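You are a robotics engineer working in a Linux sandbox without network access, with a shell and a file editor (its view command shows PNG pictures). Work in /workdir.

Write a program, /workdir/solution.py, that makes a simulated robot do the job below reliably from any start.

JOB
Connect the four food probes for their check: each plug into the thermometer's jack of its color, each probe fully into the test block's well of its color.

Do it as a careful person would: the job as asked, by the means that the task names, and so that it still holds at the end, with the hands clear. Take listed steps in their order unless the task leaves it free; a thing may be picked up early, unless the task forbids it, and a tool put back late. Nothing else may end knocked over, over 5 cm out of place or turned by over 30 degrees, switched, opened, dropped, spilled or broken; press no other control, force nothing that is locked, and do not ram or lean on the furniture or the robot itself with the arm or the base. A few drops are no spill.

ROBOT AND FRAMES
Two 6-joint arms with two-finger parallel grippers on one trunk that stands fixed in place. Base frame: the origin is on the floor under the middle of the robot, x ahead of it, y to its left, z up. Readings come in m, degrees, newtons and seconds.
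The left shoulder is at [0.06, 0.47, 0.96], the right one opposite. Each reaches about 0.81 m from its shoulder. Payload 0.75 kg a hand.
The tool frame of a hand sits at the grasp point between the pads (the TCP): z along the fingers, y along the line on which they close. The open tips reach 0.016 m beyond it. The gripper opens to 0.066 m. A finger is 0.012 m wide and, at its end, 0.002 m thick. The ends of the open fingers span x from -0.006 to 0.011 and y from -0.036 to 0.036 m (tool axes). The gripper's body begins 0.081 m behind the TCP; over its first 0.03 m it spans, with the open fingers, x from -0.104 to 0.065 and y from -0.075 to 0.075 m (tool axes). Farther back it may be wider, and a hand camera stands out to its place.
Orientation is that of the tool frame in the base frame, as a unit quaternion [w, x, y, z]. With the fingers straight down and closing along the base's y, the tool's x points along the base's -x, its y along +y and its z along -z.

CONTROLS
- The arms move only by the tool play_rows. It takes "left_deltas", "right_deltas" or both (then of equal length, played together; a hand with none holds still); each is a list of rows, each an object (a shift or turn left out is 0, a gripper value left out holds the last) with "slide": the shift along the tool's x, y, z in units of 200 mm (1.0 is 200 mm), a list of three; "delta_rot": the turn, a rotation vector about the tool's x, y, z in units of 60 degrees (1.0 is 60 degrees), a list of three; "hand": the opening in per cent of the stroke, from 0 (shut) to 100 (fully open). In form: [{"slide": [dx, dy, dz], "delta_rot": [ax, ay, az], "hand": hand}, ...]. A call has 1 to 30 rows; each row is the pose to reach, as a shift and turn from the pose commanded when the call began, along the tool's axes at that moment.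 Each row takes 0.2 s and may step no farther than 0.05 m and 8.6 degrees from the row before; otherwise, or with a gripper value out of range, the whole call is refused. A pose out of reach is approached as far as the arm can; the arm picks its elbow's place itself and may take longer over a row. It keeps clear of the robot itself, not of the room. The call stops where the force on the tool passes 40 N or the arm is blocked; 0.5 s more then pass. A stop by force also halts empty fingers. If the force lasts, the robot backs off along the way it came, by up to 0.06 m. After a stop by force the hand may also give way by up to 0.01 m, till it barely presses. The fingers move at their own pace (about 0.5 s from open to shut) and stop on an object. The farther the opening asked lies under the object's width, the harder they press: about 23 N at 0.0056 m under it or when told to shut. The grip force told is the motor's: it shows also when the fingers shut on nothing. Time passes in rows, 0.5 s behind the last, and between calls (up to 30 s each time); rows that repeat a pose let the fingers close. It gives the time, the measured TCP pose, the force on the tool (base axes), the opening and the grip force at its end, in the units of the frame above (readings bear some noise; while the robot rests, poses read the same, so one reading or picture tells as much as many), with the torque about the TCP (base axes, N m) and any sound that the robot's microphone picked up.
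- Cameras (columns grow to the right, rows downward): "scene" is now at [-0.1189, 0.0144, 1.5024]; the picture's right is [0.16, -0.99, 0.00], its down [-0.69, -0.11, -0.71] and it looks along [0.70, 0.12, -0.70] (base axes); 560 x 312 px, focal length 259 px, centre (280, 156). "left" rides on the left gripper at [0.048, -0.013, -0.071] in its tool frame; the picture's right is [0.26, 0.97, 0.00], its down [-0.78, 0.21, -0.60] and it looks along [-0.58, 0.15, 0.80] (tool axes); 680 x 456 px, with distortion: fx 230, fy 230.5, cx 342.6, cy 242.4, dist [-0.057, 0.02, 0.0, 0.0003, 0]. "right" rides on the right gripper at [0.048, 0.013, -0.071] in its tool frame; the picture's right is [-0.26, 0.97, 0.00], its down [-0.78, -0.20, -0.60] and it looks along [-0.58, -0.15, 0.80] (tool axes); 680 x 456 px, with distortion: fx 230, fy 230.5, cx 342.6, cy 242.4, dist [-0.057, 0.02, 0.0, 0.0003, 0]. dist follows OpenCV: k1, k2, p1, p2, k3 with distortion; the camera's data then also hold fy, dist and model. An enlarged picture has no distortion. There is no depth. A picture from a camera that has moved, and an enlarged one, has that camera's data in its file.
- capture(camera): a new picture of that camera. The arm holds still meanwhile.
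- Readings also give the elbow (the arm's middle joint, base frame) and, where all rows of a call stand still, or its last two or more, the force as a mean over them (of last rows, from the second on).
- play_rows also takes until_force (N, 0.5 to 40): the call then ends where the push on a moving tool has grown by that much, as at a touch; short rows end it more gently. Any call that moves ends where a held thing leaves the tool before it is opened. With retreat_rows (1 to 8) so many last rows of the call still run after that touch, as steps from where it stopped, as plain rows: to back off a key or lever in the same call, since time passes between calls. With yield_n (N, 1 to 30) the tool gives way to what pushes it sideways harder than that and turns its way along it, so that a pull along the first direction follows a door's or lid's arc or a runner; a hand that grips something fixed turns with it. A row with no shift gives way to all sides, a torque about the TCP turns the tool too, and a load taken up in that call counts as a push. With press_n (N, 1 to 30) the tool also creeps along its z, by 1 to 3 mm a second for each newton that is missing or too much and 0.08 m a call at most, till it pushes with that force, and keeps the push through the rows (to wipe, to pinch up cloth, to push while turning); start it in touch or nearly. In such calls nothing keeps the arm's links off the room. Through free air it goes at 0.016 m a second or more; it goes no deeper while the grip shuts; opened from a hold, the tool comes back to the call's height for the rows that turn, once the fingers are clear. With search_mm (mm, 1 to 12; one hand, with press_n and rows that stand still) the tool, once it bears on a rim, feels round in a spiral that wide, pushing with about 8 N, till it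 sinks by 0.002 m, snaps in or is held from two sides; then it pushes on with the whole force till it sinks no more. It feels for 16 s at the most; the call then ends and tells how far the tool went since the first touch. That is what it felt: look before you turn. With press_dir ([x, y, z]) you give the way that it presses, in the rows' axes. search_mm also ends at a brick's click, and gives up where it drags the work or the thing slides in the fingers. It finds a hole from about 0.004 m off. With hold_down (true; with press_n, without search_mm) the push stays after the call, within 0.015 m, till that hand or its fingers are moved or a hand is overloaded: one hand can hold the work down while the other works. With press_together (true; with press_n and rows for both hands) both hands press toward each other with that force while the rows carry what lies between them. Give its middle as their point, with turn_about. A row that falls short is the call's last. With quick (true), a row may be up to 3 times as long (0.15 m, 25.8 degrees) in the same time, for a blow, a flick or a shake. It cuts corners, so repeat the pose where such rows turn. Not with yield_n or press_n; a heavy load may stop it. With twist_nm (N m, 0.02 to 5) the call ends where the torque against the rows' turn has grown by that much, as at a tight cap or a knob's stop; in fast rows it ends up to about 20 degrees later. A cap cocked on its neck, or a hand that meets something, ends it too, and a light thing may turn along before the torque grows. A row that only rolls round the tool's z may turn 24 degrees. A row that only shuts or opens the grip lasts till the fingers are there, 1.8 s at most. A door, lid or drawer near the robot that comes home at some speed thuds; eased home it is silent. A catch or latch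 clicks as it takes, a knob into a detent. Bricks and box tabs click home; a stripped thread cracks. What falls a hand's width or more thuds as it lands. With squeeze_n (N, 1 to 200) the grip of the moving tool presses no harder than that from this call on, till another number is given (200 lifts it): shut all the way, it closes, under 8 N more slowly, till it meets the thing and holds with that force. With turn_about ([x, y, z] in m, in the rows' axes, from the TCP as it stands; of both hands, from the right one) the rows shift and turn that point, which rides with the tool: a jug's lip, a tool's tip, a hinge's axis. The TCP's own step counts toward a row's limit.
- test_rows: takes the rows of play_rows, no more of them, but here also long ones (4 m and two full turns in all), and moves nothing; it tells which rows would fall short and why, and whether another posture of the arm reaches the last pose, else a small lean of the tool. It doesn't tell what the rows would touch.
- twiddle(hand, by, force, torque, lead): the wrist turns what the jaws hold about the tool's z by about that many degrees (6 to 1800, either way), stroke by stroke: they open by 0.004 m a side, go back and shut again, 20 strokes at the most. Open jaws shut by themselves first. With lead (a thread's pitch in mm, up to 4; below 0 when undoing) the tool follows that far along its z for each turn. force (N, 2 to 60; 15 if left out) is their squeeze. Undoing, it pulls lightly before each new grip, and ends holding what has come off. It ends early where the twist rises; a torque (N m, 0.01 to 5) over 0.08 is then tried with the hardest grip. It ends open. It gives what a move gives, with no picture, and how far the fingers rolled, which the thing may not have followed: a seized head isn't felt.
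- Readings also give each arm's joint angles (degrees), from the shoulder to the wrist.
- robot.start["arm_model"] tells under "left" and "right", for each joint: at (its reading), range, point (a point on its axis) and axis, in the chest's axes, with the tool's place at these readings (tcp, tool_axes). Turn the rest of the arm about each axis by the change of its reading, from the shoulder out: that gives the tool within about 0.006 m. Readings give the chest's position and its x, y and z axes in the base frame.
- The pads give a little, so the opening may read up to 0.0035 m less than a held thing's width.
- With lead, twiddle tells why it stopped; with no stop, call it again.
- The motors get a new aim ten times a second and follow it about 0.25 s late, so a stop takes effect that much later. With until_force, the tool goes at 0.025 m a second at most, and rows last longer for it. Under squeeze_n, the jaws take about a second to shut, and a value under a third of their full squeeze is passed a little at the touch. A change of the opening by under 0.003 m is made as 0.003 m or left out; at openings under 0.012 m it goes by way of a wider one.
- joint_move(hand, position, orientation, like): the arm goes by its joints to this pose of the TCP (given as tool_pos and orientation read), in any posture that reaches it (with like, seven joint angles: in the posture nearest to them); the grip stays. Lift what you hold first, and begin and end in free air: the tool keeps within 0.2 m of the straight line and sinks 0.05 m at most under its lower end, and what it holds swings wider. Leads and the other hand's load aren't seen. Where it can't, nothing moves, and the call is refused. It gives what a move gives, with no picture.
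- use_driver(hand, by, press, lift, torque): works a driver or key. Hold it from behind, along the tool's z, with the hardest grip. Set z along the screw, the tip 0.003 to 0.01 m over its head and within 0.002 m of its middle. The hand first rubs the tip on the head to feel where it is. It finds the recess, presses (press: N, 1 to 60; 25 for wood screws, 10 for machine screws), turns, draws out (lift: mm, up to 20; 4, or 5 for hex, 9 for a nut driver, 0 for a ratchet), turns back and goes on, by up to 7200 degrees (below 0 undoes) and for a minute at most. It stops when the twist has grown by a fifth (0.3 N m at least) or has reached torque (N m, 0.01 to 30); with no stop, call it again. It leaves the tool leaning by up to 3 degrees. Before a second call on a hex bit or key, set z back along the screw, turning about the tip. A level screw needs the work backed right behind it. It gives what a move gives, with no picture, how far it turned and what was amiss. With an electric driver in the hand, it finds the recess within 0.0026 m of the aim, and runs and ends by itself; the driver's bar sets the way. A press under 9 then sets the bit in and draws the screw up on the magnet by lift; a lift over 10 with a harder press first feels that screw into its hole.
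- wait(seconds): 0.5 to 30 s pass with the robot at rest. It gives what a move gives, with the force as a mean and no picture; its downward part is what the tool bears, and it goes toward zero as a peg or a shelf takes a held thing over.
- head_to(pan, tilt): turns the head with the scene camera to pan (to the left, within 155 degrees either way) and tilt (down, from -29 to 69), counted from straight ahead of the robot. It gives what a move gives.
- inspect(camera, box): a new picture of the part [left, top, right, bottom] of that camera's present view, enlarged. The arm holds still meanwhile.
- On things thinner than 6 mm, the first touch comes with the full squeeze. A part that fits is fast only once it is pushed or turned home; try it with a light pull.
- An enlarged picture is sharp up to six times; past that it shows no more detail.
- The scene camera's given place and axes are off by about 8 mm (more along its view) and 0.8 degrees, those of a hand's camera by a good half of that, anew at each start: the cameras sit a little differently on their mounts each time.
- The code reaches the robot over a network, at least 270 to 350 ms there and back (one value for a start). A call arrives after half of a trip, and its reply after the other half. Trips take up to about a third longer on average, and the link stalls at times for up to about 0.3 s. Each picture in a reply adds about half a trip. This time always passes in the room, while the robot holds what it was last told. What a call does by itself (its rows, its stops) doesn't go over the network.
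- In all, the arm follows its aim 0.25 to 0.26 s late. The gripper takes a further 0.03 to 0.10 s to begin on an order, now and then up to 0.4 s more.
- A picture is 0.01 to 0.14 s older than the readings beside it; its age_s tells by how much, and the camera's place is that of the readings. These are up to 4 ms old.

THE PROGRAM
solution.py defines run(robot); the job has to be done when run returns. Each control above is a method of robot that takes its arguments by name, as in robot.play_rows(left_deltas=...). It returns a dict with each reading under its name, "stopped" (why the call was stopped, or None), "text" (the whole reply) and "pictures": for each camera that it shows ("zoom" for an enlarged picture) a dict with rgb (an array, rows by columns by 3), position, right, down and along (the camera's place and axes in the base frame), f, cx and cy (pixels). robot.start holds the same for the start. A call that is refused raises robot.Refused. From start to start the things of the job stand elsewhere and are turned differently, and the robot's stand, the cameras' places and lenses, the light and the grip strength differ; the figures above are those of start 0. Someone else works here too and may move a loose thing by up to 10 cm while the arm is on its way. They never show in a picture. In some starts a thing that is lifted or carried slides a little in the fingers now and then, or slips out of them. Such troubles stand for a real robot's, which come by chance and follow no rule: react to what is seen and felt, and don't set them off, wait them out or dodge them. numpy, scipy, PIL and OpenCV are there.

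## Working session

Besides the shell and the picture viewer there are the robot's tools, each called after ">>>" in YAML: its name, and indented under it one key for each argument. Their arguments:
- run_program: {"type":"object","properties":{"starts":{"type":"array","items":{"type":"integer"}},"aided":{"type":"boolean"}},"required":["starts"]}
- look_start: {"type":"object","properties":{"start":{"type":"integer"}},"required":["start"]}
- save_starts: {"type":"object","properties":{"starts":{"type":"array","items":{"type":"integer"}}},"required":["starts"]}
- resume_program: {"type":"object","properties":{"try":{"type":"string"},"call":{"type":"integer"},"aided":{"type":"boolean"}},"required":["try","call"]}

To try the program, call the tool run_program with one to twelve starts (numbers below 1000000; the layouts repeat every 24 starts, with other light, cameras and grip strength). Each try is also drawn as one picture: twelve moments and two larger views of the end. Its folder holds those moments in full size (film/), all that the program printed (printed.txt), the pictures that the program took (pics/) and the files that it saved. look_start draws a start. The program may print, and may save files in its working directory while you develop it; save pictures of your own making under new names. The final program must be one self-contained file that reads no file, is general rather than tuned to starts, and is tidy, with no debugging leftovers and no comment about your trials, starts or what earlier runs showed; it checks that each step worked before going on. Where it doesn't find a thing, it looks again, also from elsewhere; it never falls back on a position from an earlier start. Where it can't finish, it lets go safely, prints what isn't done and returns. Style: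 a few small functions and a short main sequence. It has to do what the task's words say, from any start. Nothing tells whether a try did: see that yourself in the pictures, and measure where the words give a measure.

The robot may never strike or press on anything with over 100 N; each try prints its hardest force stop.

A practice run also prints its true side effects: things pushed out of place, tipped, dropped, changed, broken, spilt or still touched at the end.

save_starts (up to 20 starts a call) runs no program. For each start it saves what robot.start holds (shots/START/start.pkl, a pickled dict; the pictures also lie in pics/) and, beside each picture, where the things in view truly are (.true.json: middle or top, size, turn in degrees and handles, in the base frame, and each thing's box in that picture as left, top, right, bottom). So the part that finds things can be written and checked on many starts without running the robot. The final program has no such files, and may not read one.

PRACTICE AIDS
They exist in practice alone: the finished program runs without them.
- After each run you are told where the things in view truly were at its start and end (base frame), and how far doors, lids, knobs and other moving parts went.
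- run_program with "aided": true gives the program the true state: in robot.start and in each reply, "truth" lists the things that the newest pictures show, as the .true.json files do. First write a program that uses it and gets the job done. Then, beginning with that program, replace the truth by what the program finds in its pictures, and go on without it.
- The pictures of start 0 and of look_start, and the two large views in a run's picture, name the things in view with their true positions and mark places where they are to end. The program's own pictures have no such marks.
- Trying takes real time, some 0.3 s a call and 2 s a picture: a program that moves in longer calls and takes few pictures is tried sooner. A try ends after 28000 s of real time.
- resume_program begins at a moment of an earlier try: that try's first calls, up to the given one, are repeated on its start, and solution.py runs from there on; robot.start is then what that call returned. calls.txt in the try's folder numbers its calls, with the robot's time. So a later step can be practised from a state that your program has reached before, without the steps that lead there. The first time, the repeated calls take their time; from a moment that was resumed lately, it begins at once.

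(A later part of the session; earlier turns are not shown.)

>>> run_program:
  starts: [173,175,176,177,184,190,192,217,243,299,326,404]

```text
start 173: the program ran to its end; ended at 620 s after 397 calls; force stops 0; side effects: none; picture: runs/040_start173/film.png
truly, at the start (base frame, m): yellow lead middle [0.349, -0.097, 0.913]; yellow plug middle [0.347, 0.153, 0.916], turned -67.0 degrees; yellow probe middle [0.352, -0.373, 0.917], turned -150.0 degrees; blue lead middle [0.377, -0.029, 0.913]; blue plug middle [0.349, 0.22, 0.916], turned -76.0 degrees; blue probe middle [0.41, -0.303, 0.917], turned -150.0 degrees; red lead middle [0.417, -0.15, 0.913]; red plug middle [0.464, 0.085, 0.916], turned -91.0 degrees; red probe middle [0.421, -0.425, 0.917], turned -27.0 degrees; green lead middle [0.457, -0.061, 0.913]; green plug middle [0.437, 0.188, 0.916], turned -59.0 degrees; green probe middle [0.461, -0.335, 0.917], turned -56.0 degrees; test block middle [0.56, -0.299, 0.938], turned -98.0 degrees; bench thermometer middle [0.554, 0.018, 0.938], turned -90.0 degrees
truly, at the end (base frame, m): yellow lead middle [0.438, -0.152, 0.933]; yellow plug middle [0.524, 0.036, 0.94], turned -90.0 degrees; yellow probe middle [0.528, -0.357, 0.94], turned -142.0 degrees; blue lead middle [0.4, -0.173, 0.921]; blue plug middle [0.524, -0.036, 0.94], turned -89.0 degrees; blue probe middle [0.528, -0.322, 0.94], turned 167.0 degrees; red lead middle [0.427, -0.114, 0.922]; red plug middle [0.524, 0.072, 0.94], turned -89.0 degrees; red probe middle [0.528, -0.286, 0.94], turned -131.0 degrees; green lead middle [0.411, -0.136, 0.926]; green plug middle [0.524, 0.0, 0.94], turned -91.0 degrees; green probe middle [0.528, -0.25,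 0.94], turned -90.0 degrees; test block middle [0.574, -0.304, 0.938], turned -90.0 degrees
truly, parts that move: steel roll-top box lid turns from 0 (shut) to 78 (open) degrees: -0 at the start, -0 to -0 on the way, -0 at the end
All plugs and probes are seated.

start 175: the program ran to its end; ended at 631 s after 403 calls; force stops 0; side effects: none; picture: runs/040_start175/film.png
truly, at the start (base frame, m): yellow lead middle [0.299, -0.092, 0.913]; yellow plug middle [0.298, 0.158, 0.916], turned -70.0 degrees; yellow probe middle [0.301, -0.368, 0.917], turned -149.0 degrees; blue lead middle [0.323, 0.014, 0.913]; blue plug middle [0.302, 0.264, 0.916], turned -77.0 degrees; blue probe middle [0.347, -0.261, 0.917], turned -149.0 degrees; red lead middle [0.392, -0.039, 0.913]; red plug middle [0.392, 0.211, 0.916], turned -115.0 degrees; red probe middle [0.39, -0.315, 0.917], turned -41.0 degrees; green lead middle [0.46, 0.041, 0.913]; green plug middle [0.482, 0.29, 0.916], turned -110.0 degrees; green probe middle [0.439, -0.234, 0.917], turned 34.0 degrees; bench thermometer middle [0.513, 0.083, 0.939], turned -92.0 degrees; test block middle [0.514, -0.225, 0.938], turned -92.0 degrees; pomegranate middle [0.65, -0.195, 0.954], turned -90.0 degrees; measuring jug middle [0.675, -0.06, 0.982], turned 20.0 degrees
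truly, at the end (base frame, m): yellow lead middle [0.382, -0.086, 0.932]; yellow plug middle [0.474, 0.104, 0.94], turned -89.0 degrees; yellow probe middle [0.478, -0.28, 0.94], turned -127.0 degrees; blue lead middle [0.349, -0.098, 0.923]; blue plug middle [0.474, 0.032, 0.94], turned 86.0 degrees; blue probe middle [0.478, -0.245, 0.94], turned -124.0 degrees; red lead middle [0.369, -0.032, 0.92]; red plug middle [0.474, 0.14, 0.94], turned -75.0 degrees; red probe middle [0.478, -0.208, 0.94], turned -156.0 degrees; green lead middle [0.351, -0.026, 0.922]; green plug middle [0.474, 0.068, 0.94], turned -70.0 degrees; green probe middle [0.478, -0.173, 0.94], turned -90.0 degrees; test block middle [0.524, -0.227, 0.938], turned -90.0 degrees
truly, parts that move: steel roll-top box lid turns from 0 (shut) to 78 (open) degrees: -0 at the start, -0 to -0 on the way, -0 at the end
All plugs and probes are seated.

start 176: the program ran to its end; ended at 747 s after 500 calls; force stops 0; side effects: none; picture: runs/040_start176/film.png
truly, at the start (base frame, m): yellow lead middle [0.271, 0.116, 0.913]; yellow plug middle [0.271, 0.366, 0.916], turned -71.0 degrees; yellow probe middle [0.272, -0.161, 0.917], turned -150.0 degrees; blue lead middle [0.314, 0.068, 0.913]; blue plug middle [0.317, 0.318, 0.916], turned -82.0 degrees; blue probe middle [0.31, -0.208, 0.917], turned -176.0 degrees; red lead middle [0.335, -0.06, 0.913]; red plug middle [0.354, 0.19, 0.916], turned 94.0 degrees; red probe middle [0.312, -0.335, 0.917], turned 38.0 degrees; green lead middle [0.412, 0.024, 0.913]; green plug middle [0.418, 0.272, 0.918], turned -92.0 degrees; green probe middle [0.403, -0.252, 0.917], turned -148.0 degrees; bench thermometer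 middle [0.448, 0.111, 0.939], turned -79.0 degrees; test block middle [0.467, -0.132, 0.938], turned -89.0 degrees; measuring jug middle [0.625, -0.01, 0.982], turned 20.0 degrees; pomegranate middle [0.6, -0.145, 0.954], turned -90.0 degrees
truly, at the end (base frame, m): yellow lead middle [0.353, 0.002, 0.94]; yellow plug middle [0.424, 0.162, 0.94], turned -90.0 degrees; yellow probe middle [0.428, -0.186, 0.94], turned -99.0 degrees; blue lead middle [0.293, -0.019, 0.922]; blue plug middle [0.424, 0.09, 0.94], turned -29.0 degrees; blue probe middle [0.428, -0.15, 0.94], turned 171.0 degrees; red lead middle [0.308, 0.043, 0.92]; red plug middle [0.424, 0.198, 0.94], turned -43.0 degrees; red probe middle [0.428, -0.114, 0.94], turned -134.0 degrees; green lead middle [0.349, 0.052, 0.925]; green probe middle [0.428, -0.079, 0.94], turned -90.0 degrees
truly, parts that move: steel roll-top box lid turns from 0 (shut) to 78 (open) degrees: -0 at the start, -0 to -0 on the way, -0 at the end
yellow plug: it did not go fully home
All plugs and probes are seated.

start 177: the program ran to its end; ended at 1537 s after 1057 calls; force stops 0; side effects: none; picture: runs/040_start177/film.png
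truly, at the start (base frame, m): yellow lead middle [0.327, -0.031, 0.913]; yellow plug middle [0.33, 0.219, 0.916], turned -71.0 degrees; yellow probe middle [0.324, -0.308, 0.917], turned -150.0 degrees; blue lead middle [0.367, -0.046, 0.913]; blue plug middle [0.378, 0.204, 0.916], turned -84.0 degrees; blue probe middle [0.357, -0.322, 0.917], turned -156.0 degrees; red lead middle [0.387, -0.128, 0.913]; red plug middle [0.386, 0.122, 0.916], turned -115.0 degrees; red probe middle [0.388, -0.404, 0.917], turned -41.0 degrees; green lead middle [0.45, 0.016, 0.913]; green plug middle [0.454, 0.266, 0.916], turned -64.0 degrees; green probe middle [0.445, -0.26, 0.917], turned -104.0 degrees; bench thermometer middle [0.506, 0.034, 0.938], turned -89.0 degrees; test block middle [0.513, -0.278, 0.938], turned -88.0 degrees; pomegranate middle [0.65, -0.245, 0.954], turned -90.0 degrees; measuring jug middle [0.675, -0.11, 0.982], turned 20.0 degrees
truly, at the end (base frame, m): yellow lead middle [0.359, -0.156, 0.922]; yellow plug middle [0.436, 0.06, 0.917], turned -137.0 degrees; yellow probe middle [0.478, -0.331, 0.94], turned 153.0 degrees; blue lead middle [0.35, -0.144, 0.922]; blue plug middle [0.474, -0.019, 0.94], turned 6.0 degrees; blue probe middle [0.478, -0.295, 0.94], turned -152.0 degrees; red lead middle [0.348, -0.093, 0.917]; red plug middle [0.434, 0.102, 0.917], turned -157.0 degrees; red probe middle [0.478, -0.259, 0.94], turned 176.0 degrees; green lead middle [0.399, -0.055, 0.917]; green plug middle [0.477, 0.169, 0.916], turned -21.0 degrees; green probe middle [0.478, -0.223, 0.94], turned 111.0 degrees; test block middle [0.524, -0.277, 0.938], turned -90.0 degrees
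truly, parts that move: steel roll-top box lid turns from 0 (shut) to 78 (open) degrees: -0 at the start, -0 to -0 on the way, -0 at the end
blue plug: its pin does not find the hole
green plug: it is not where it was
green plug: it is not where it was
yellow plug: its pin does not find the hole
yellow plug: it is not where it was
red plug: its pin does not find the hole
red plug: it is not where it was
green plug: it is not where it was
green plug: it is not where it was
yellow plug: its pin does not find the hole
yellow plug: it is not where it was
red plug: its pin does not find the hole
red plug: it is not where it was
green plug: it is not where it was
green plug: it is not where it was
yellow plug: its pin does not find the hole
yellow plug: it is not where it was
red plug: it is not where it was
red plug: its pin does not find the hole
Not connected: green plug, red plug, yellow plug

start 184: the program ran to its end; ended at 653 s after 417 calls; force stops 0; side effects: none; picture: runs/040_start184/film.png
truly, at the start (base frame, m): yellow lead middle [0.396, -0.043, 0.913]; yellow plug middle [0.425, 0.203, 0.916], turned -96.0 degrees; yellow probe middle [0.363, -0.316, 0.917], turned -154.0 degrees; blue lead middle [0.4, -0.159, 0.913]; blue plug middle [0.401, 0.089, 0.917], turned -79.0 degrees; blue probe middle [0.38, -0.435, 0.917], turned 168.0 degrees; red lead middle [0.435, -0.155, 0.913]; red plug middle [0.439, 0.095, 0.916], turned -118.0 degrees; red probe middle [0.43, -0.431, 0.917], turned -41.0 degrees; green lead middle [0.478, -0.133, 0.913]; green plug middle [0.489, 0.117, 0.916], turned -65.0 degrees; green probe middle [0.467, -0.409, 0.917], turned -105.0 degrees; test block middle [0.556, -0.321, 0.938], turned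 -93.0 degrees; bench thermometer middle [0.556, -0.008, 0.938], turned -90.0 degrees
truly, at the end (base frame, m): yellow lead middle [0.434, -0.18, 0.933]; yellow plug middle [0.524, 0.012, 0.94], turned -90.0 degrees; yellow probe middle [0.528, -0.377, 0.94], turned 174.0 degrees; blue lead middle [0.4, -0.191, 0.923]; blue plug middle [0.524, -0.059, 0.94], turned 51.0 degrees; blue probe middle [0.528, -0.341, 0.94], turned -130.0 degrees; red lead middle [0.421, -0.126, 0.921]; red plug middle [0.524, 0.048, 0.94], turned -89.0 degrees; red probe middle [0.528, -0.305, 0.94], turned -113.0 degrees; green lead middle [0.394, -0.153, 0.924]; green plug middle [0.524, -0.023, 0.94], turned -90.0 degrees; green probe middle [0.528, -0.269, 0.94], turned -90.0 degrees; test block middle [0.574, -0.323, 0.938], turned -90.0 degrees
truly, parts that move: steel roll-top box lid turns from 0 (shut) to 78 (open) degrees: -0 at the start, -0 to -0 on the way, -0 at the end
green plug: the left hand can't reach the socket with this hold
All plugs and probes are seated.

start 190: the program ran to its end; ended at 610 s after 406 calls; force stops 0; side effects: none; picture: runs/040_start190/film.png
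truly, at the start (base frame, m): yellow lead middle [0.261, -0.172, 0.913]; yellow plug middle [0.274, 0.078, 0.916], turned -70.0 degrees; yellow probe middle [0.248, -0.448, 0.917], turned -155.0 degrees; blue lead middle [0.305, -0.037, 0.914]; blue plug middle [0.326, 0.206, 0.916], turned -163.0 degrees; blue probe middle [0.385, -0.293, 0.918], turned -5.0 degrees; red lead middle [0.338, -0.17, 0.913]; red plug middle [0.336, 0.076, 0.916], turned -118.0 degrees; red probe middle [0.318, -0.444, 0.917], turned -110.0 degrees; green lead middle [0.365, -0.116, 0.913]; green plug middle [0.37, 0.134, 0.916], turned -53.0 degrees; green probe middle [0.359, -0.392, 0.917], turned -96.0 degrees; test block middle [0.465, -0.344, 0.938], turned -91.0 degrees; pomegranate middle [0.6, -0.295, 0.954], turned -90.0 degrees; bench thermometer middle [0.446, -0.025, 0.938], turned -85.0 degrees; measuring jug middle [0.625, -0.16, 0.982], turned 20.0 degrees
truly, at the end (base frame, m): yellow lead middle [0.323, -0.201, 0.929]; yellow plug middle [0.409, -0.016, 0.94], turned 96.0 degrees; yellow probe middle [0.428, -0.398, 0.94], turned -100.0 degrees; blue lead middle [0.295, -0.226, 0.922]; blue plug middle [0.42, -0.087, 0.94], turned -80.0 degrees; blue probe middle [0.428, -0.362, 0.94], turned -125.0 degrees; red lead middle [0.309, -0.169, 0.921]; red plug middle [0.404, 0.02, 0.94], turned -70.0 degrees; red probe middle [0.428, -0.326, 0.94], turned -158.0 degrees; green lead middle [0.297, -0.174, 0.925]; green plug middle [0.415, -0.051, 0.94], turned -82.0 degrees; green probe middle [0.428, -0.291, 0.94], turned -90.0 degrees; test block middle [0.474, -0.344, 0.938], turned -90.0 degrees; utensil crock middle [0.65, -0.5, 0.99], turned -90.0 degrees
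All plugs and probes are seated.

start 192: the program ran to its end; ended at 638 s after 411 calls; force stops 0; side effects: none; picture: runs/040_start192/film.png
truly, at the start (base frame, m): yellow lead middle [0.309, 0.043, 0.913]; yellow plug middle [0.301, 0.293, 0.916], turned -69.0 degrees; yellow probe middle [0.32, -0.233, 0.917], turned -148.0 degrees; blue lead middle [0.347, 0.079, 0.913]; blue plug middle [0.337, 0.329, 0.916], turned -79.0 degrees; blue probe middle [0.359, -0.197, 0.917], turned -151.0 degrees; red lead middle [0.405, 0.003, 0.913]; red plug middle [0.398, 0.252, 0.916], turned -42.0 degrees; red probe middle [0.397, -0.271, 0.917], turned -102.0 degrees; green lead middle [0.393, 0.153, 0.914]; green plug middle [0.371, 0.402, 0.916], turned -119.0 degrees; green probe middle [0.419, -0.121, 0.917], turned -85.0 degrees; bench thermometer middle [0.5, 0.2, 0.938], turned -91.0 degrees; test block middle [0.511, -0.074, 0.938], turned -87.0 degrees; measuring jug middle [0.675, 0.04, 0.982], turned 20.0 degrees
truly, at the end (base frame, m): yellow lead middle [0.364, 0.045, 0.928]; yellow plug middle [0.474, 0.216, 0.94], turned 54.0 degrees; yellow probe middle [0.478, -0.127, 0.94], turned -139.0 degrees; blue lead middle [0.342, 0.036, 0.923]; blue plug middle [0.474, 0.145, 0.94], turned 63.0 degrees; blue probe middle [0.478, -0.091, 0.94], turned -126.0 degrees; red lead middle [0.371, 0.107, 0.919]; red plug middle [0.474, 0.253, 0.94], turned -81.0 degrees; red probe middle [0.478, -0.055, 0.94], turned -83.0 degrees; green lead middle [0.352, 0.122, 0.922]; green plug middle [0.474, 0.181, 0.94], turned -62.0 degrees; green probe middle [0.478, -0.019, 0.94], turned 91.0 degrees
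truly, parts that move: steel roll-top box lid turns from 0 (shut) to 78 (open) degrees: -0 at the start, -0 to -0 on the way, -0 at the end
All plugs and probes are seated.

start 217: the program ran to its end; ended at 602 s after 398 calls; force stops 0; side effects: none; picture: runs/040_start217/film.png
truly, at the start (base frame, m): yellow lead middle [0.248, -0.001, 0.913]; yellow plug middle [0.25, 0.249, 0.916], turned -71.0 degrees; yellow probe middle [0.246, -0.277, 0.917], turned -150.0 degrees; blue lead middle [0.286, 0.114, 0.913]; blue plug middle [0.269, 0.363, 0.916], turned -78.0 degrees; blue probe middle [0.305, -0.162, 0.917], turned -150.0 degrees; red lead middle [0.357, -0.054, 0.913]; red plug middle [0.359, 0.196, 0.916], turned 38.0 degrees; red probe middle [0.353, -0.331, 0.917], turned 26.0 degrees; green lead middle [0.371, 0.097, 0.913]; green plug middle [0.357, 0.346, 0.916], turned -63.0 degrees; green probe middle [0.383, -0.179, 0.917], turned -141.0 degrees; bench thermometer middle [0.444, 0.133, 0.938], turned -87.0 degrees; test block middle [0.466, -0.193, 0.938], turned -91.0 degrees; pomegranate middle [0.6, -0.145, 0.954], turned -90.0 degrees; measuring jug middle [0.625, -0.01, 0.982], turned 20.0 degrees
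truly, at the end (base frame, m): yellow lead middle [0.342, -0.045, 0.935]; yellow plug middle [0.424, 0.154, 0.94], turned -80.0 degrees; yellow probe middle [0.428, -0.247, 0.94], turned -107.0 degrees; blue lead middle [0.302, -0.056, 0.923]; blue plug middle [0.424, 0.082, 0.94], turned 39.0 degrees; blue probe middle [0.428, -0.212, 0.94], turned -153.0 degrees; red lead middle [0.329, 0.01, 0.919]; red plug middle [0.424, 0.19, 0.94], turned -83.0 degrees; red probe middle [0.428, -0.176, 0.94], turned -103.0 degrees; green lead middle [0.304, 0.007, 0.923]; green plug middle [0.424, 0.118, 0.94], turned -81.0 degrees; green probe middle [0.428, -0.14, 0.94], turned -90.0 degrees; test block middle [0.474, -0.194, 0.938], turned -90.0 degrees
truly, parts that move: steel roll-top box lid turns from 0 (shut) to 78 (open) degrees: -0 at the start, -0 to -0 on the way, -0 at the end
All plugs and probes are seated.

start 243: the program ran to its end; ended at 679 s after 440 calls; force stops 0; side effects: none; picture: runs/040_start243/film.png
truly, at the start (base frame, m): yellow lead middle [0.264, 0.003, 0.913]; yellow plug middle [0.262, 0.253, 0.916], turned -70.0 degrees; yellow probe middle [0.266, -0.274, 0.917], turned -149.0 degrees; blue lead middle [0.334, 0.099, 0.913]; blue plug middle [0.331, 0.342, 0.916], turned -100.0 degrees; blue probe middle [0.319, -0.171, 0.917], turned -147.0 degrees; red lead middle [0.348, -0.063, 0.914]; red plug middle [0.321, 0.183, 0.916], turned -116.0 degrees; red probe middle [0.335, -0.337, 0.917], turned -11.0 degrees; green lead middle [0.395, 0.028, 0.913]; green plug middle [0.413, 0.277, 0.916], turned -64.0 degrees; green probe middle [0.374, -0.248, 0.917], turned -107.0 degrees; bench thermometer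 middle [0.458, 0.117, 0.938], turned -92.0 degrees; test block middle [0.467, -0.2, 0.938], turned -93.0 degrees; pomegranate middle [0.6, -0.145, 0.954], turned -90.0 degrees; measuring jug middle [0.625, -0.01, 0.982], turned 20.0 degrees
truly, at the end (base frame, m): yellow lead middle [0.301, -0.147, 0.927]; yellow plug middle [0.38, 0.063, 0.94], turned 19.0 degrees; yellow probe middle [0.423, -0.291, 0.94], turned -140.0 degrees; blue lead middle [0.313, -0.154, 0.924]; blue plug middle [0.422, 0.004, 0.94], turned -59.0 degrees; blue probe middle [0.41, -0.257, 0.94], turned 78.0 degrees; red lead middle [0.268, -0.1, 0.921]; red plug middle [0.36, 0.092, 0.94], turned -36.0 degrees; red probe middle [0.398, -0.223, 0.94], turned -170.0 degrees; green lead middle [0.387, -0.151, 0.961]; green plug middle [0.401, 0.033, 0.94], turned -43.0 degrees; green probe middle [0.385, -0.189, 0.94], turned -76.0 degrees; test block middle [0.447, -0.224, 0.938], turned -70.0 degrees
truly, parts that move: steel roll-top box lid turns from 0 (shut) to 78 (open) degrees: -0 at the start, -0 to -0 on the way, -0 at the end
yellow probe: the box is not where it was
yellow probe: the box is not where it was
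yellow probe: the box is not where it was
All plugs and probes are seated.

start 299: the program ran to its end; ended at 618 s after 397 calls; force stops 0; side effects: none; picture: runs/040_start299/film.png
truly, at the start (base frame, m): yellow lead middle [0.256, 0.137, 0.913]; yellow plug middle [0.251, 0.387, 0.916], turned -70.0 degrees; yellow probe middle [0.262, -0.139, 0.917], turned -148.0 degrees; blue lead middle [0.3, 0.016, 0.913]; blue plug middle [0.315, 0.265, 0.917], turned -97.0 degrees; blue probe middle [0.298, -0.26, 0.917], turned 3.0 degrees; red lead middle [0.314, 0.097, 0.913]; red plug middle [0.297, 0.346, 0.916], turned -158.0 degrees; red probe middle [0.332, -0.179, 0.917], turned 58.0 degrees; green lead middle [0.372, 0.104, 0.913]; green plug middle [0.377, 0.354, 0.916], turned -64.0 degrees; green probe middle [0.366, -0.172, 0.917], turned -104.0 degrees; bench thermometer middle [0.455, 0.134, 0.938], turned -84.0 degrees; test block middle [0.463, -0.137, 0.938], turned -86.0 degrees; pomegranate middle [0.6, -0.095, 0.954], turned -90.0 degrees; measuring jug middle [0.625, 0.04, 0.982], turned 20.0 degrees
truly, at the end (base frame, m): yellow lead middle [0.315, -0.013, 0.928]; yellow plug middle [0.424, 0.157, 0.94], turned 38.0 degrees; yellow probe middle [0.428, -0.187, 0.94], turned 180.0 degrees; blue lead middle [0.292, -0.025, 0.923]; blue plug middle [0.424, 0.085, 0.94], turned 17.0 degrees; blue probe middle [0.428, -0.151, 0.94], turned -168.0 degrees; red lead middle [0.308, 0.044, 0.922]; red plug middle [0.424, 0.193, 0.94], turned -46.0 degrees; red probe middle [0.428, -0.115, 0.94], turned 138.0 degrees; green lead middle [0.289, 0.018, 0.922]; green plug middle [0.424, 0.121, 0.94], turned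 25.0 degrees; green probe middle [0.428, -0.079, 0.94], turned 132.0 degrees
truly, parts that move: steel roll-top box lid turns from 0 (shut) to 78 (open) degrees: -0 at the start, -0 to -0 on the way, -0 at the end
All plugs and probes are seated.

start 326: the program ran to its end; ended at 598 s after 396 calls; force stops 0; side effects: none; picture: runs/040_start326/film.png
truly, at the start (base frame, m): yellow lead middle [0.303, -0.089, 0.913]; yellow plug middle [0.307, 0.161, 0.916], turned -72.0 degrees; yellow probe middle [0.299, -0.365, 0.917], turned -151.0 degrees; blue lead middle [0.378, 0.002, 0.913]; blue plug middle [0.401, 0.251, 0.916], turned 34.0 degrees; blue probe middle [0.354, -0.273, 0.917], turned 99.0 degrees; red lead middle [0.395, -0.07, 0.913]; red plug middle [0.372, 0.179, 0.917], turned -76.0 degrees; red probe middle [0.396, -0.346, 0.917], turned -90.0 degrees; green lead middle [0.434, -0.038, 0.913]; green plug middle [0.433, 0.212, 0.916], turned -62.0 degrees; green probe middle [0.434, -0.314, 0.917], turned -103.0 degrees; bench thermometer middle [0.506, 0.078, 0.938], turned -82.0 degrees; test block middle [0.505, -0.227, 0.938], turned -93.0 degrees; measuring jug middle [0.675, -0.06, 0.982], turned 20.0 degrees; pomegranate middle [0.65, -0.195, 0.954], turned -90.0 degrees
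truly, at the end (base frame, m): yellow lead middle [0.382, -0.084, 0.926]; yellow plug middle [0.474, 0.102, 0.94], turned -65.0 degrees; yellow probe middle [0.478, -0.283, 0.94], turned -156.0 degrees; blue lead middle [0.371, -0.079, 0.925]; blue plug middle [0.474, 0.03, 0.94], turned -90.0 degrees; blue probe middle [0.478, -0.247, 0.94], turned -90.0 degrees; red lead middle [0.37, -0.034, 0.921]; red plug middle [0.474, 0.138, 0.94], turned -65.0 degrees; red probe middle [0.478, -0.211, 0.94], turned -136.0 degrees; green lead middle [0.45, -0.042, 0.921]; green plug middle [0.474, 0.066, 0.94], turned -107.0 degrees; green probe middle [0.478, -0.175, 0.94], turned -90.0 degrees
truly, parts that move: steel roll-top box lid turns from 0 (shut) to 78 (open) degrees: -0 at the start, -0 to -0 on the way, -0 at the end
All plugs and probes are seated.

start 404: the program ran to its end; ended at 624 s after 393 calls; force stops 0; side effects: none; picture: runs/040_start404/film.png
truly, at the start (base frame, m): yellow lead middle [0.307, -0.132, 0.913]; yellow plug middle [0.3, 0.118, 0.916], turned -69.0 degrees; yellow probe middle [0.314, -0.408, 0.917], turned -148.0 degrees; blue lead middle [0.42, 0.057, 0.914]; blue plug middle [0.455, 0.303, 0.916], turned -72.0 degrees; blue probe middle [0.352, -0.208, 0.917], turned -145.0 degrees; red lead middle [0.387, -0.129, 0.913]; red plug middle [0.387, 0.12, 0.916], turned -67.0 degrees; red probe middle [0.395, -0.405, 0.917], turned -46.0 degrees; green lead middle [0.44, -0.054, 0.913]; green plug middle [0.459, 0.195, 0.916], turned -59.0 degrees; green probe middle [0.433, -0.33, 0.917], turned -157.0 degrees; test block middle [0.5, -0.27, 0.938], turned -88.0 degrees; bench thermometer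 middle [0.514, 0.023, 0.938], turned -93.0 degrees; pomegranate middle [0.65, -0.245, 0.954], turned -90.0 degrees; measuring jug middle [0.675, -0.11, 0.982], turned 20.0 degrees
truly, at the end (base frame, m): yellow lead middle [0.373, -0.136, 0.922]; yellow plug middle [0.474, 0.039, 0.94], turned -85.0 degrees; yellow probe middle [0.478, -0.323, 0.94], turned -77.0 degrees; blue lead middle [0.352, -0.136, 0.925]; blue plug middle [0.474, -0.033, 0.94], turned -89.0 degrees; blue probe middle [0.478, -0.287, 0.94], turned -90.0 degrees; red lead middle [0.363, -0.086, 0.919]; red plug middle [0.474, 0.075, 0.94], turned -35.0 degrees; red probe middle [0.478, -0.251, 0.94], turned -104.0 degrees; green lead middle [0.403, -0.084, 0.926]; green plug middle [0.474, 0.003, 0.94], turned -90.0 degrees; green probe middle [0.478, -0.215, 0.94], turned -90.0 degrees
truly, parts that move: salt mill head turns from 0 (shut) to 360 (open) degrees: 0 at the start, 0 to 0 on the way, 0 at the end; steel roll-top box lid turns from 0 (shut) to 78 (open) degrees: -0 at the start, -0 to -0 on the way, -0 at the end
All plugs and probes are seated.
```

View /workdir/runs/040_start177/film.png

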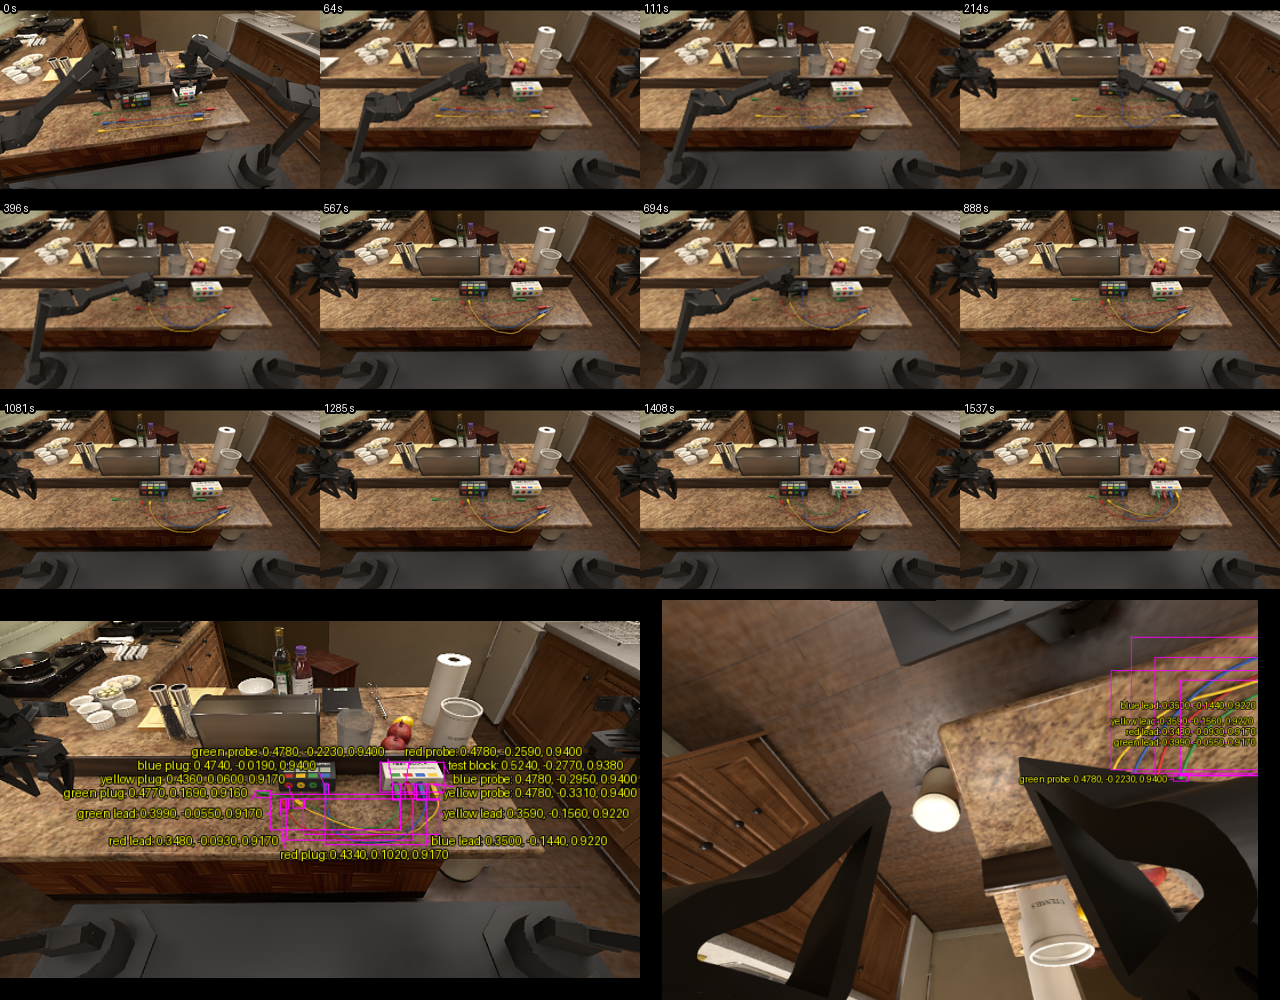

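View /workdir/runs/040_start243/film.png

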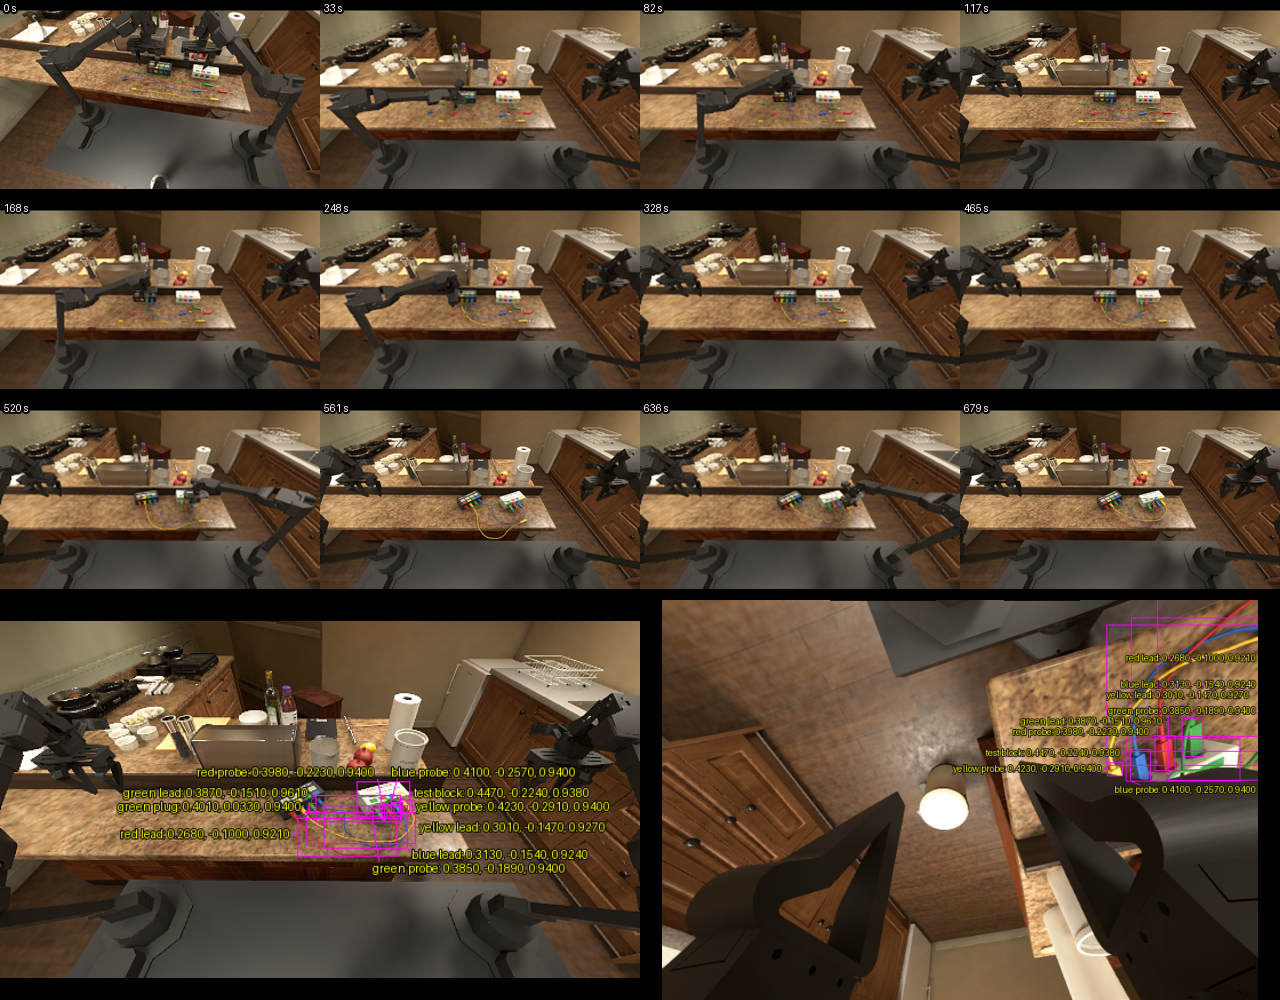

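```bash
cd /workdir && ls src && cat src/z_dev.py && cat vw.py lg.py sm.py && ls runs/040_start177 && head -c 3000 runs/040_start177/calls.txt; grep -c '# DEV' src/*.py
```

```text
a_vision.py
b_things.py
c_arm.py
d_survey.py
e_job.py
f_main.py
z_dev.py


import pickle
np.set_printoptions(precision=4, suppress=True, linewidth=200)
LOG, NOTES = [], []
def mm(T):
    t = twist(T); return f"{np.round(t[:3]*1e3,1)} {np.round(np.degrees(t[3:]),1)}"
def note(tag, view=None, outline=None, pose=None, **data):
    pts = None
    if outline is not None:
        pts = np.vstack([view.project(apply(pose, p)) for _, p, _ in outline((inv(pose) @ view.pose)[:3, 3])]).astype(np.float32)
    NOTES.append(dict(call=len(LOG), tag=tag, pts=pts, pose=pose, clear=None if view is None else np.packbits(view.clear > .5), shape=None if view is None else view.clear.shape, **data))
def say(*a):
    NOTES.append(dict(call=len(LOG), tag='say', text=' '.join(str(x) for x in a)))
class Recorder:
    def __init__(s, robot):
        s.robot, s.start, s.Refused = robot, robot.start, robot.Refused
    def __getattr__(s, name):
        def call(**k):
            r = getattr(s.robot, name)(**k)
            LOG.append((name, k, {**r, 'pictures': {n: {a: b for a, b in p.items() if a != 'rgb'} for n, p in r.get('pictures', {}).items()}}))
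            return r
        return call
_run = run
def run(robot):
    try:
        _run(Recorder(robot))
    finally:
        pickle.dump((LOG, NOTES, {**robot.start, 'pictures': {n: {a: b for a, b in p.items() if a != 'rgb'} for n, p in robot.start['pictures'].items()}}), open('log.pkl', 'wb'))
exec(open('dev/lib.py').read())
run=sorted(glob.glob('/workdir/runs/*'+sys.argv[1]))[-1].split('/')[-1]; L,N,S=load(run)
spec=sys.argv[2]; cols=int(sys.argv[3]) if len(sys.argv)>3 else 3; scale=float(sys.argv[4]) if len(sys.argv)>4 else 0.6
calls=[]
for part in spec.split(','):
    a,*b=part.split('-'); calls+=range(int(a),int(b[0] if b else a)+1)
ims=[]
for c in calls:
    if c>len(L) or not L[c-1][2]['pictures']: continue
    if L[c-1][1].get('camera')=='scene':
        if len(sys.argv)>5 and L[c-1][0]=='inspect': ims.append(cv2.imread(picfile(run,L,c)))
        continue
    ns=[n for n in N if n['call']==c and n['tag']!='say']
    n=dict(ns[-1]) if ns else dict(call=c,tag='',pts=None)
    if len(ns)>1: n['pts']=np.vstack([m['pts'] for m in ns if m['pts'] is not None]); n['first']=ns[0].get('share',0)
    ims.append(notepic(run,L,n,0.8))
import os
if os.path.exists('pics/a.png'): os.remove('pics/a.png')
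sheet(ims,cols,scale=scale)
import sys,pickle,glob
run=glob.glob('/workdir/runs/*'+sys.argv[1])[-1] if not sys.argv[1][0]=='/' else sys.argv[1]
run=sorted(glob.glob('/workdir/runs/*'+sys.argv[1]))[-1]
L,N,S=pickle.load(open(run+'/log.pkl','rb'))
a,b=(int(sys.argv[2]),int(sys.argv[3])) if len(sys.argv)>3 else (0,10**9)
pat=sys.argv[4].split(',') if len(sys.argv)>4 else None
for n in N:
    if a<=n['call']<=b:
        t=n['text'] if n['tag']=='say' else ('  <%s> '%n['tag']+' '.join(f'{k}={v:.2f}' for k,v in n.items() if k in('share','score','gap')) if n['tag'] in ('end','held','fingers','box') and 'score' not in n else None)
        if t and (pat is None or any(p in t for p in pat)): print(n["call"]," ".join(t.split()).replace("; the commanded pose is now the measured one","").replace("stopped in ",""))
import sys,pickle,glob,re
for name in sys.argv[1].split(','):
  for run in sorted(glob.glob('/workdir/runs/'+name+'*')):
    L,N,S=pickle.load(open(run+'/log.pkl','rb')); print(run.split('/')[-1],len(L)); cur=None; out=[]
    for n in N:
        if n['tag']!='say': continue
        t=' '.join(n['text'].split()); w=t.split()
        if w[0]=='plan':
            nums=re.findall(r'-?\d+\.?\d*',t)
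            cur=dict(h=f"{n['call']} {w[1][0]}{w[2][:2]} {w[3][0]}{w[4]}/{nums[5]}",pins=0,th=[],st=0,ang='',res='',n=0); out.append(cur)
        elif cur is None: continue
        elif w[0]=='pin': cur['pins']+=1; cur['ang']=' '.join(re.findall(r'-?\d+\.?\d*',t)[4:6])
        elif w[0]=='thrust': cur['th'].append(int(w[1]))
        elif w[0]=='STOP': cur['st']+=1
        elif w[0]=='push' and 'snap' in t: cur['res']='ok'
        elif w[0]=='TROUBLE': cur['res']+=' !'+' '.join(w[3:])
    if len(sys.argv)>2: out=[c for c in out if '!' in c['res']]
    print(' | '.join(f"{c['h']} p{c['pins']} ({c['ang']}) F{max(c['th'],default=0)}x{len(c['th'])} {c['res']}" for c in out if len(sys.argv)>2 or c['pins']))
calls.txt
film
film.png
pics
printed.txt
solution.py
1 3.5 s play_rows
2 6.3 s play_rows
3 7.7 s head_to
4 8.0 s capture
5 8.4 s inspect
6 8.8 s inspect
7 16.1 s play_rows
8 16.4 s inspect
9 19.2 s play_rows
10 19.5 s inspect
11 21.6 s play_rows
12 23.8 s play_rows
13 25.0 s play_rows
14 27.2 s play_rows
15 28.2 s play_rows
16 29.2 s play_rows
17 30.2 s play_rows
18 31.4 s play_rows
19 32.8 s play_rows
20 33.8 s play_rows
21 34.9 s play_rows
22 36.0 s play_rows
23 37.1 s play_rows
24 38.3 s play_rows
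25 39.5 s play_rows
26 40.7 s play_rows
27 41.9 s play_rows
28 43.1 s play_rows
29 44.3 s play_rows
30 47.4 s play_rows
31 49.6 s play_rows
32 53.4 s play_rows
33 54.7 s head_to
34 55.1 s capture
35 55.5 s inspect
36 55.9 s inspect
37 63.5 s play_rows
38 63.8 s inspect
39 67.5 s play_rows
40 68.6 s play_rows
41 68.9 s inspect
42 71.6 s play_rows
43 71.9 s inspect
44 73.8 s play_rows
45 74.9 s play_rows
46 76.5 s play_rows
47 78.1 s play_rows
48 78.4 s inspect
49 80.2 s play_rows
50 83.6 s play_rows
51 83.9 s inspect
52 87.1 s play_rows
53 87.4 s inspect
54 90.2 s play_rows
55 90.5 s inspect
56 93.2 s play_rows
57 93.5 s inspect
58 95.4 s play_rows
59 96.6 s play_rows
60 96.9 s inspect
61 98.2 s play_rows
62 99.6 s play_rows
63 102.0 s play_rows
64 102.3 s inspect
65 105.0 s play_rows
66 105.3 s inspect
67 107.3 s play_rows
68 108.3 s play_rows
69 108.6 s inspect
70 109.9 s play_rows
71 111.3 s play_rows
72 113.7 s play_rows
73 113.9 s inspect
74 115.8 s play_rows
75 116.8 s play_rows
76 117.1 s inspect
77 118.4 s play_rows
78 119.8 s play_rows
79 122.2 s play_rows
80 122.5 s inspect
81 124.4 s play_rows
82 125.4 s play_rows
83 125.7 s inspect
84 127.0 s play_rows
85 128.4 s play_rows
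86 130.8 s play_rows
87 131.1 s inspect
88 133.0 s play_rows
89 134.2 s play_rows
90 134.5 s inspect
91 135.8 s play_rows
92 137.4 s play_rows
93 139.8 s play_rows
94 140.1 s inspect
95 142.0 s play_rows
96 143.0 s play_rows
97 143.3 s inspect
98 144.6 s play_rows
99 146.2 s play_rows
100 148.6 s play_rows
101 148.9 s inspect
102 151.6 s play_rows
103 151.9 s inspect
104 153.6 s play_rows
105 154.6 s play_rows
106 154.9 s inspect
107 156.2 s play_rows
108 157.6 s play_rows
109 159.4 s play_rows
110 161.0 s play_rows
111 162.2 s play_rows
112 164.2 s play_rows
113 165.5 s play_rows
114 167.1 s play_rows
115 170.9 s play_rows
116 172.2 s head_to
117 172.4 s capture
118 172.9 s inspect
119 173.3 s inspect
120 181.3 s play_rows
121 181.6 s inspect
122 183.6 s play_rows
123 183.9 s inspect
124 185.8 s play_rows
125 186.8 s play_rows
126 187.1 s inspect
127 189.1 s play_rows
128 189.4 s inspect
129 191.2 s play_rows
130 192.2 s play_rows
131 193.2 s play_rows
132 194.7 s play_rows
133 196.3 s play_rows
134 196.6 s inspect
135 198.4 s play_rows
136 199.6 s play_rows
137 199.9 s inspect
138 202.7 s play_rows
139 203.0 s inspect
140 205.6 s play_rows
141 205.9 s inspect
142 208.6 s play_rows
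143 208.9 s inspect
144 210.7 s play_rows
145 211.7 s play_rows
146 212.6 s play_rows
147 213.8 s play_rows
148 214.8 s play_rows
149 215.9 s src/a_vision.py:0
src/b_things.py:0
src/c_arm.py:6
src/d_survey.py:3
src/e_job.py:18
src/f_main.py:3
src/z_dev.py:0
```

```bash
cd /workdir && ls runs/040_start177/pics | head -30; cat dev/lib.py; awk '{print}' runs/040_start243/calls.txt | sed -n 335,400p | tr '\n' ';'
```

```text
000_left.json
000_left.png
000_right.json
000_right.png
000_scene.json
000_scene.png
005_scene.json
005_scene.png
006_zoom.json
006_zoom.png
007_zoom.json
007_zoom.png
010_zoom.json
010_zoom.png
012_zoom.json
012_zoom.png
043_scene.json
043_scene.png
044_zoom.json
044_zoom.png
045_zoom.json
045_zoom.png
048_zoom.json
048_zoom.png
052_zoom.json
052_zoom.png
054_zoom.json
054_zoom.png
060_zoom.json
060_zoom.png
import glob, json, sys, pickle
src=''.join(open(f).read() for f in sorted(glob.glob('/workdir/src/[a-y]_*.py')))
NOTES=[]
def note(tag,view=None,outline=None,pose=None,**k): NOTES.append(dict(tag=tag,view=view,outline=outline,pose=pose,**k))
def say(*a): pass
exec(src)
exec(open('/workdir/dev/util.py').read())
def pic(run,n,cam='zoom'):
    j=json.load(open(f'/workdir/runs/{run}/pics/{n:03d}_{cam}.json'))
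    j['rgb']=cv2.imread(f'/workdir/runs/{run}/pics/{n:03d}_{cam}.png')[:,:,::-1]
    return j
def picfile(run,L,n):
    fs=sorted(f for f in glob.glob(f'/workdir/runs/{run}/pics/*.png') if not f.split('/')[-1].startswith('000')); fs.sort(key=lambda f:int(f.split('/')[-1].split('_')[0]))
    k=sum(len(r['pictures']) for _,_,r in L[:n-1])
    return fs[k]
def logpic(run,L,n,cam='zoom'):
    j=dict(L[n-1][2]['pictures'][cam]); j['rgb']=cv2.imread(picfile(run,L,n))[:,:,::-1]
    return j
def overview(run):
    L,N,S=load(run)
    ns=[i+1 for i,(n,k,r) in enumerate(L) if n=='inspect' and k['camera']=='scene'][:2]
    t=[logpic(run,L,n) for n in ns]
    T={}
    for r in [S]+[L[n-1][2] for n in [ns[0]-1]+ns]:
        T.update({x['name']:x for x in r.get('truth',[])})
    return View({**t[0],'rgb':np.hstack([x['rgb'] for x in t])}),T
def bgr(v): return np.ascontiguousarray(v.rgb.clip(0,255).astype(np.uint8)[:,:,::-1])
def notepic(run,L,n,gain=1.0):
    """picture of a note with its outline"""
    k=max(i+1 for i in range(n['call']) if L[i][2]['pictures'])
    im=cv2.imread(picfile(run,L,k)); im=(255*(im/255)**gain).astype(np.uint8)
    if n['pts'] is not None:
        for u in n['pts'][::2]:
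            if abs(u).max()<3000: cv2.circle(im,(int(u[0]*16),int(u[1]*16)),12,(255,0,255),-1,cv2.LINE_AA,4)
    txt=f"{n['call']} {n['tag']} "+' '.join(f'{k}={v:.2f}' if isinstance(v,(float,np.floating)) else f'{k}={v}' for k,v in n.items() if k not in ('call','tag','pts','pose','clear','shape') and not isinstance(v,np.ndarray))
    cv2.putText(im,txt,(3,20),0,0.7,(0,0,0),4); cv2.putText(im,txt,(3,20),0,0.7,(255,255,0),2)
    return im
def plot(series,w=400,h=300,title=''):
    im=np.full((h,w,3),255,np.uint8); A=np.vstack([np.c_[x,y] for x,y in series]); lo,hi=A.min(0),A.max(0); sp=np.maximum(hi-lo,1e-9)
    f=lambda p:(int(30+(p[0]-lo[0])/sp[0]*(w-40)),int(h-20-(p[1]-lo[1])/sp[1]*(h-40)))
    cv2.line(im,f((lo[0],0)),f((hi[0],0)),(200,200,200)); cv2.line(im,f((0,lo[1])),f((0,hi[1])),(200,200,200))
    for (x,y),c in zip(series,itertools.cycle([(255,0,0),(0,150,0),(0,0,255),(0,150,200),(150,0,150),(0,0,0)])):
        for p in zip(x,y): cv2.circle(im,f(p),2,c,-1)
    cv2.putText(im,f'{title} x {lo[0]:.3g}..{hi[0]:.3g} y {lo[1]:.3g}..{hi[1]:.3g}',(3,12),0,0.4,(0,0,0),1)
    return im

def true_end(T,kind,col):
    e=End(kind,col); c=np.array(T[e.name]['centre']); ends=np.array(T[col+' lead']['corners'])
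    p=ends[np.argmin(np.linalg.norm(ends-c,axis=1))]; d=c-p
    return frame([0,0,np.arctan2(d[1],d[0])],p)@frame(shift=[e.length/2+.008,0,0])
def true_box(T,kind):
    t=T['bench thermometer' if kind=='plug' else 'test block']; return frame([0,0,np.radians(t['yaw']+90)],t['centre'])@frame(shift=[-0.039,0,0.002])
335 524.5 s play_rows;336 526.7 s play_rows;337 529.0 s play_rows;338 530.2 s play_rows;339 531.9 s play_rows;340 533.1 s play_rows;341 534.8 s play_rows;342 537.6 s play_rows;343 539.0 s head_to;344 539.3 s capture;345 539.8 s inspect;346 540.3 s inspect;347 545.0 s play_rows;348 545.4 s inspect;349 548.5 s play_rows;350 549.9 s head_to;351 550.2 s capture;352 550.7 s inspect;353 551.2 s inspect;354 555.9 s play_rows;355 556.3 s inspect;356 559.5 s play_rows;357 560.8 s head_to;358 561.2 s capture;359 561.7 s inspect;360 562.2 s inspect;361 566.8 s play_rows;362 567.1 s inspect;363 570.2 s play_rows;364 571.6 s head_to;365 571.9 s capture;366 572.4 s inspect;367 572.9 s inspect;368 577.5 s play_rows;369 577.9 s inspect;370 580.0 s play_rows;371 582.2 s play_rows;372 583.3 s play_rows;373 585.6 s play_rows;374 586.7 s play_rows;375 587.7 s play_rows;376 588.8 s play_rows;377 589.8 s play_rows;378 590.8 s play_rows;379 592.3 s play_rows;380 593.4 s play_rows;381 594.4 s play_rows;382 596.0 s play_rows;383 598.3 s play_rows;384 601.2 s play_rows;385 602.5 s head_to;386 602.8 s capture;387 603.3 s inspect;388 603.8 s inspect;389 608.0 s play_rows;390 608.3 s inspect;391 611.9 s play_rows;392 612.9 s play_rows;393 613.3 s inspect;394 615.5 s play_rows;395 615.8 s inspect;396 617.6 s play_rows;397 619.3 s play_rows;398 621.4 s play_rows;399 621.7 s inspect;400 623.7 s play_rows;
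```

```bash
cd /workdir && grep -n '# DEV' src/*.py | cut -c1-260
```

```text
src/c_arm.py:102:            if reply["stopped"]: say("STOP", reply["stopped"], self.gap, self.force)  # DEV
src/c_arm.py:130:            say("settle", mm(inv(goal) @ self.pose), self.force)  # DEV
src/c_arm.py:173:        note("fingers", view, outline, pose, share=share)  # DEV
src/c_arm.py:197:        say("push", np.round((self.arm.pose[:3, 3] - self.start) * 1e3, 1), self.arm.force - self.idle, self.arm.heard, round(self.arm.spare(self.arm.aim), 3))  # DEV
src/c_arm.py:213:        say("thrust", force)  # DEV
src/c_arm.py:227:        say("ease", np.round((self.arm.pose[:3, 3] - self.start) * 1e3, 1), self.arm.force - self.idle)  # DEV
src/d_survey.py:44:        note("box", view, box.outline(), pose, score=_)  # DEV
src/d_survey.py:61:            note("seated", view, end.outline, pose, score=score)  # DEV
src/d_survey.py:78:    note(end.name, view, end.outline, pose, score=score)  # DEV
src/e_job.py:58:    note("end", view, end.outline, pose, share=share)  # DEV
src/e_job.py:59:    say("end", mm(inv(end.pose) @ pose))  # DEV
src/e_job.py:73:    say("tail", round(float(back), 2), round(float(front), 2))  # DEV
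src/e_job.py:81:    say("crowd", grips, [round(float(crowding(view, end, apply(end.pose, room + X * at))), 2) for at in grips])  # DEV
src/e_job.py:90:    note("box", view, box.outline(), pose, share=share)  # DEV
src/e_job.py:96:    say("box", mm(inv(box.pose) @ pose), "offset", np.round(arm.offset * 1e3), "skew", mm(frame(arm.skew)))  # DEV
src/e_job.py:110:    note("held", view, end.outline, held, share=share, gap=arm.gap * 1e3)  # DEV
src/e_job.py:111:    say("hold", mm(inv(arm.hold) @ inv(arm.pose) @ held))  # DEV
src/e_job.py:116:    say("tips", round(along * 1e3, 1), round(up * 1e3, 1))  # DEV
src/e_job.py:130:    note("socket", view, outline, found, share=share)  # DEV
src/e_job.py:148:    note("pin", view, outline, held, share=share)  # DEV
src/e_job.py:149:    say("pin", mm(inv(socket) @ held @ frame(shift=end.tip)), "slip", mm(inv(arm.hold) @ inv(arm.pose) @ held), round(NOTES[-2]["share"], 2), round(share, 2))  # DEV
src/e_job.py:210:        say("gap", arm.gap)  # DEV
src/e_job.py:237:    say("lean", mm(lean))  # DEV
src/e_job.py:243:        say("aside", round((inv(end.pose) @ arm.pose - lean @ tool)[1, 3] * 1e3, 1))  # DEV
src/e_job.py:300:        say("miss", np.round(miss * 1e3, 1))  # DEV
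src/e_job.py:362:    say("plan", handle.name, arm.name, 0, 0, mm(np.eye(4)))  # DEV
src/e_job.py:391:            say("pulled", arm.force)  # DEV
src/f_main.py:63:        say("rest", end.kind, round(end.box.pose[0, 3] - self.rests[end.kind], 4), end.caught)  # DEV
src/f_main.py:71:        say("plan", end.name, arm.name, *map(round, best_pitch(arm, end)), mm(best_roll(arm, end, inv(grasp(end, best_pitch(arm, end)[0])))[0]), "at", mm(inv(end.box.pose) @ end.pose))  # DEV
src/f_main.py:93:                say("TROUBLE", end.name, trouble)  # DEV
```

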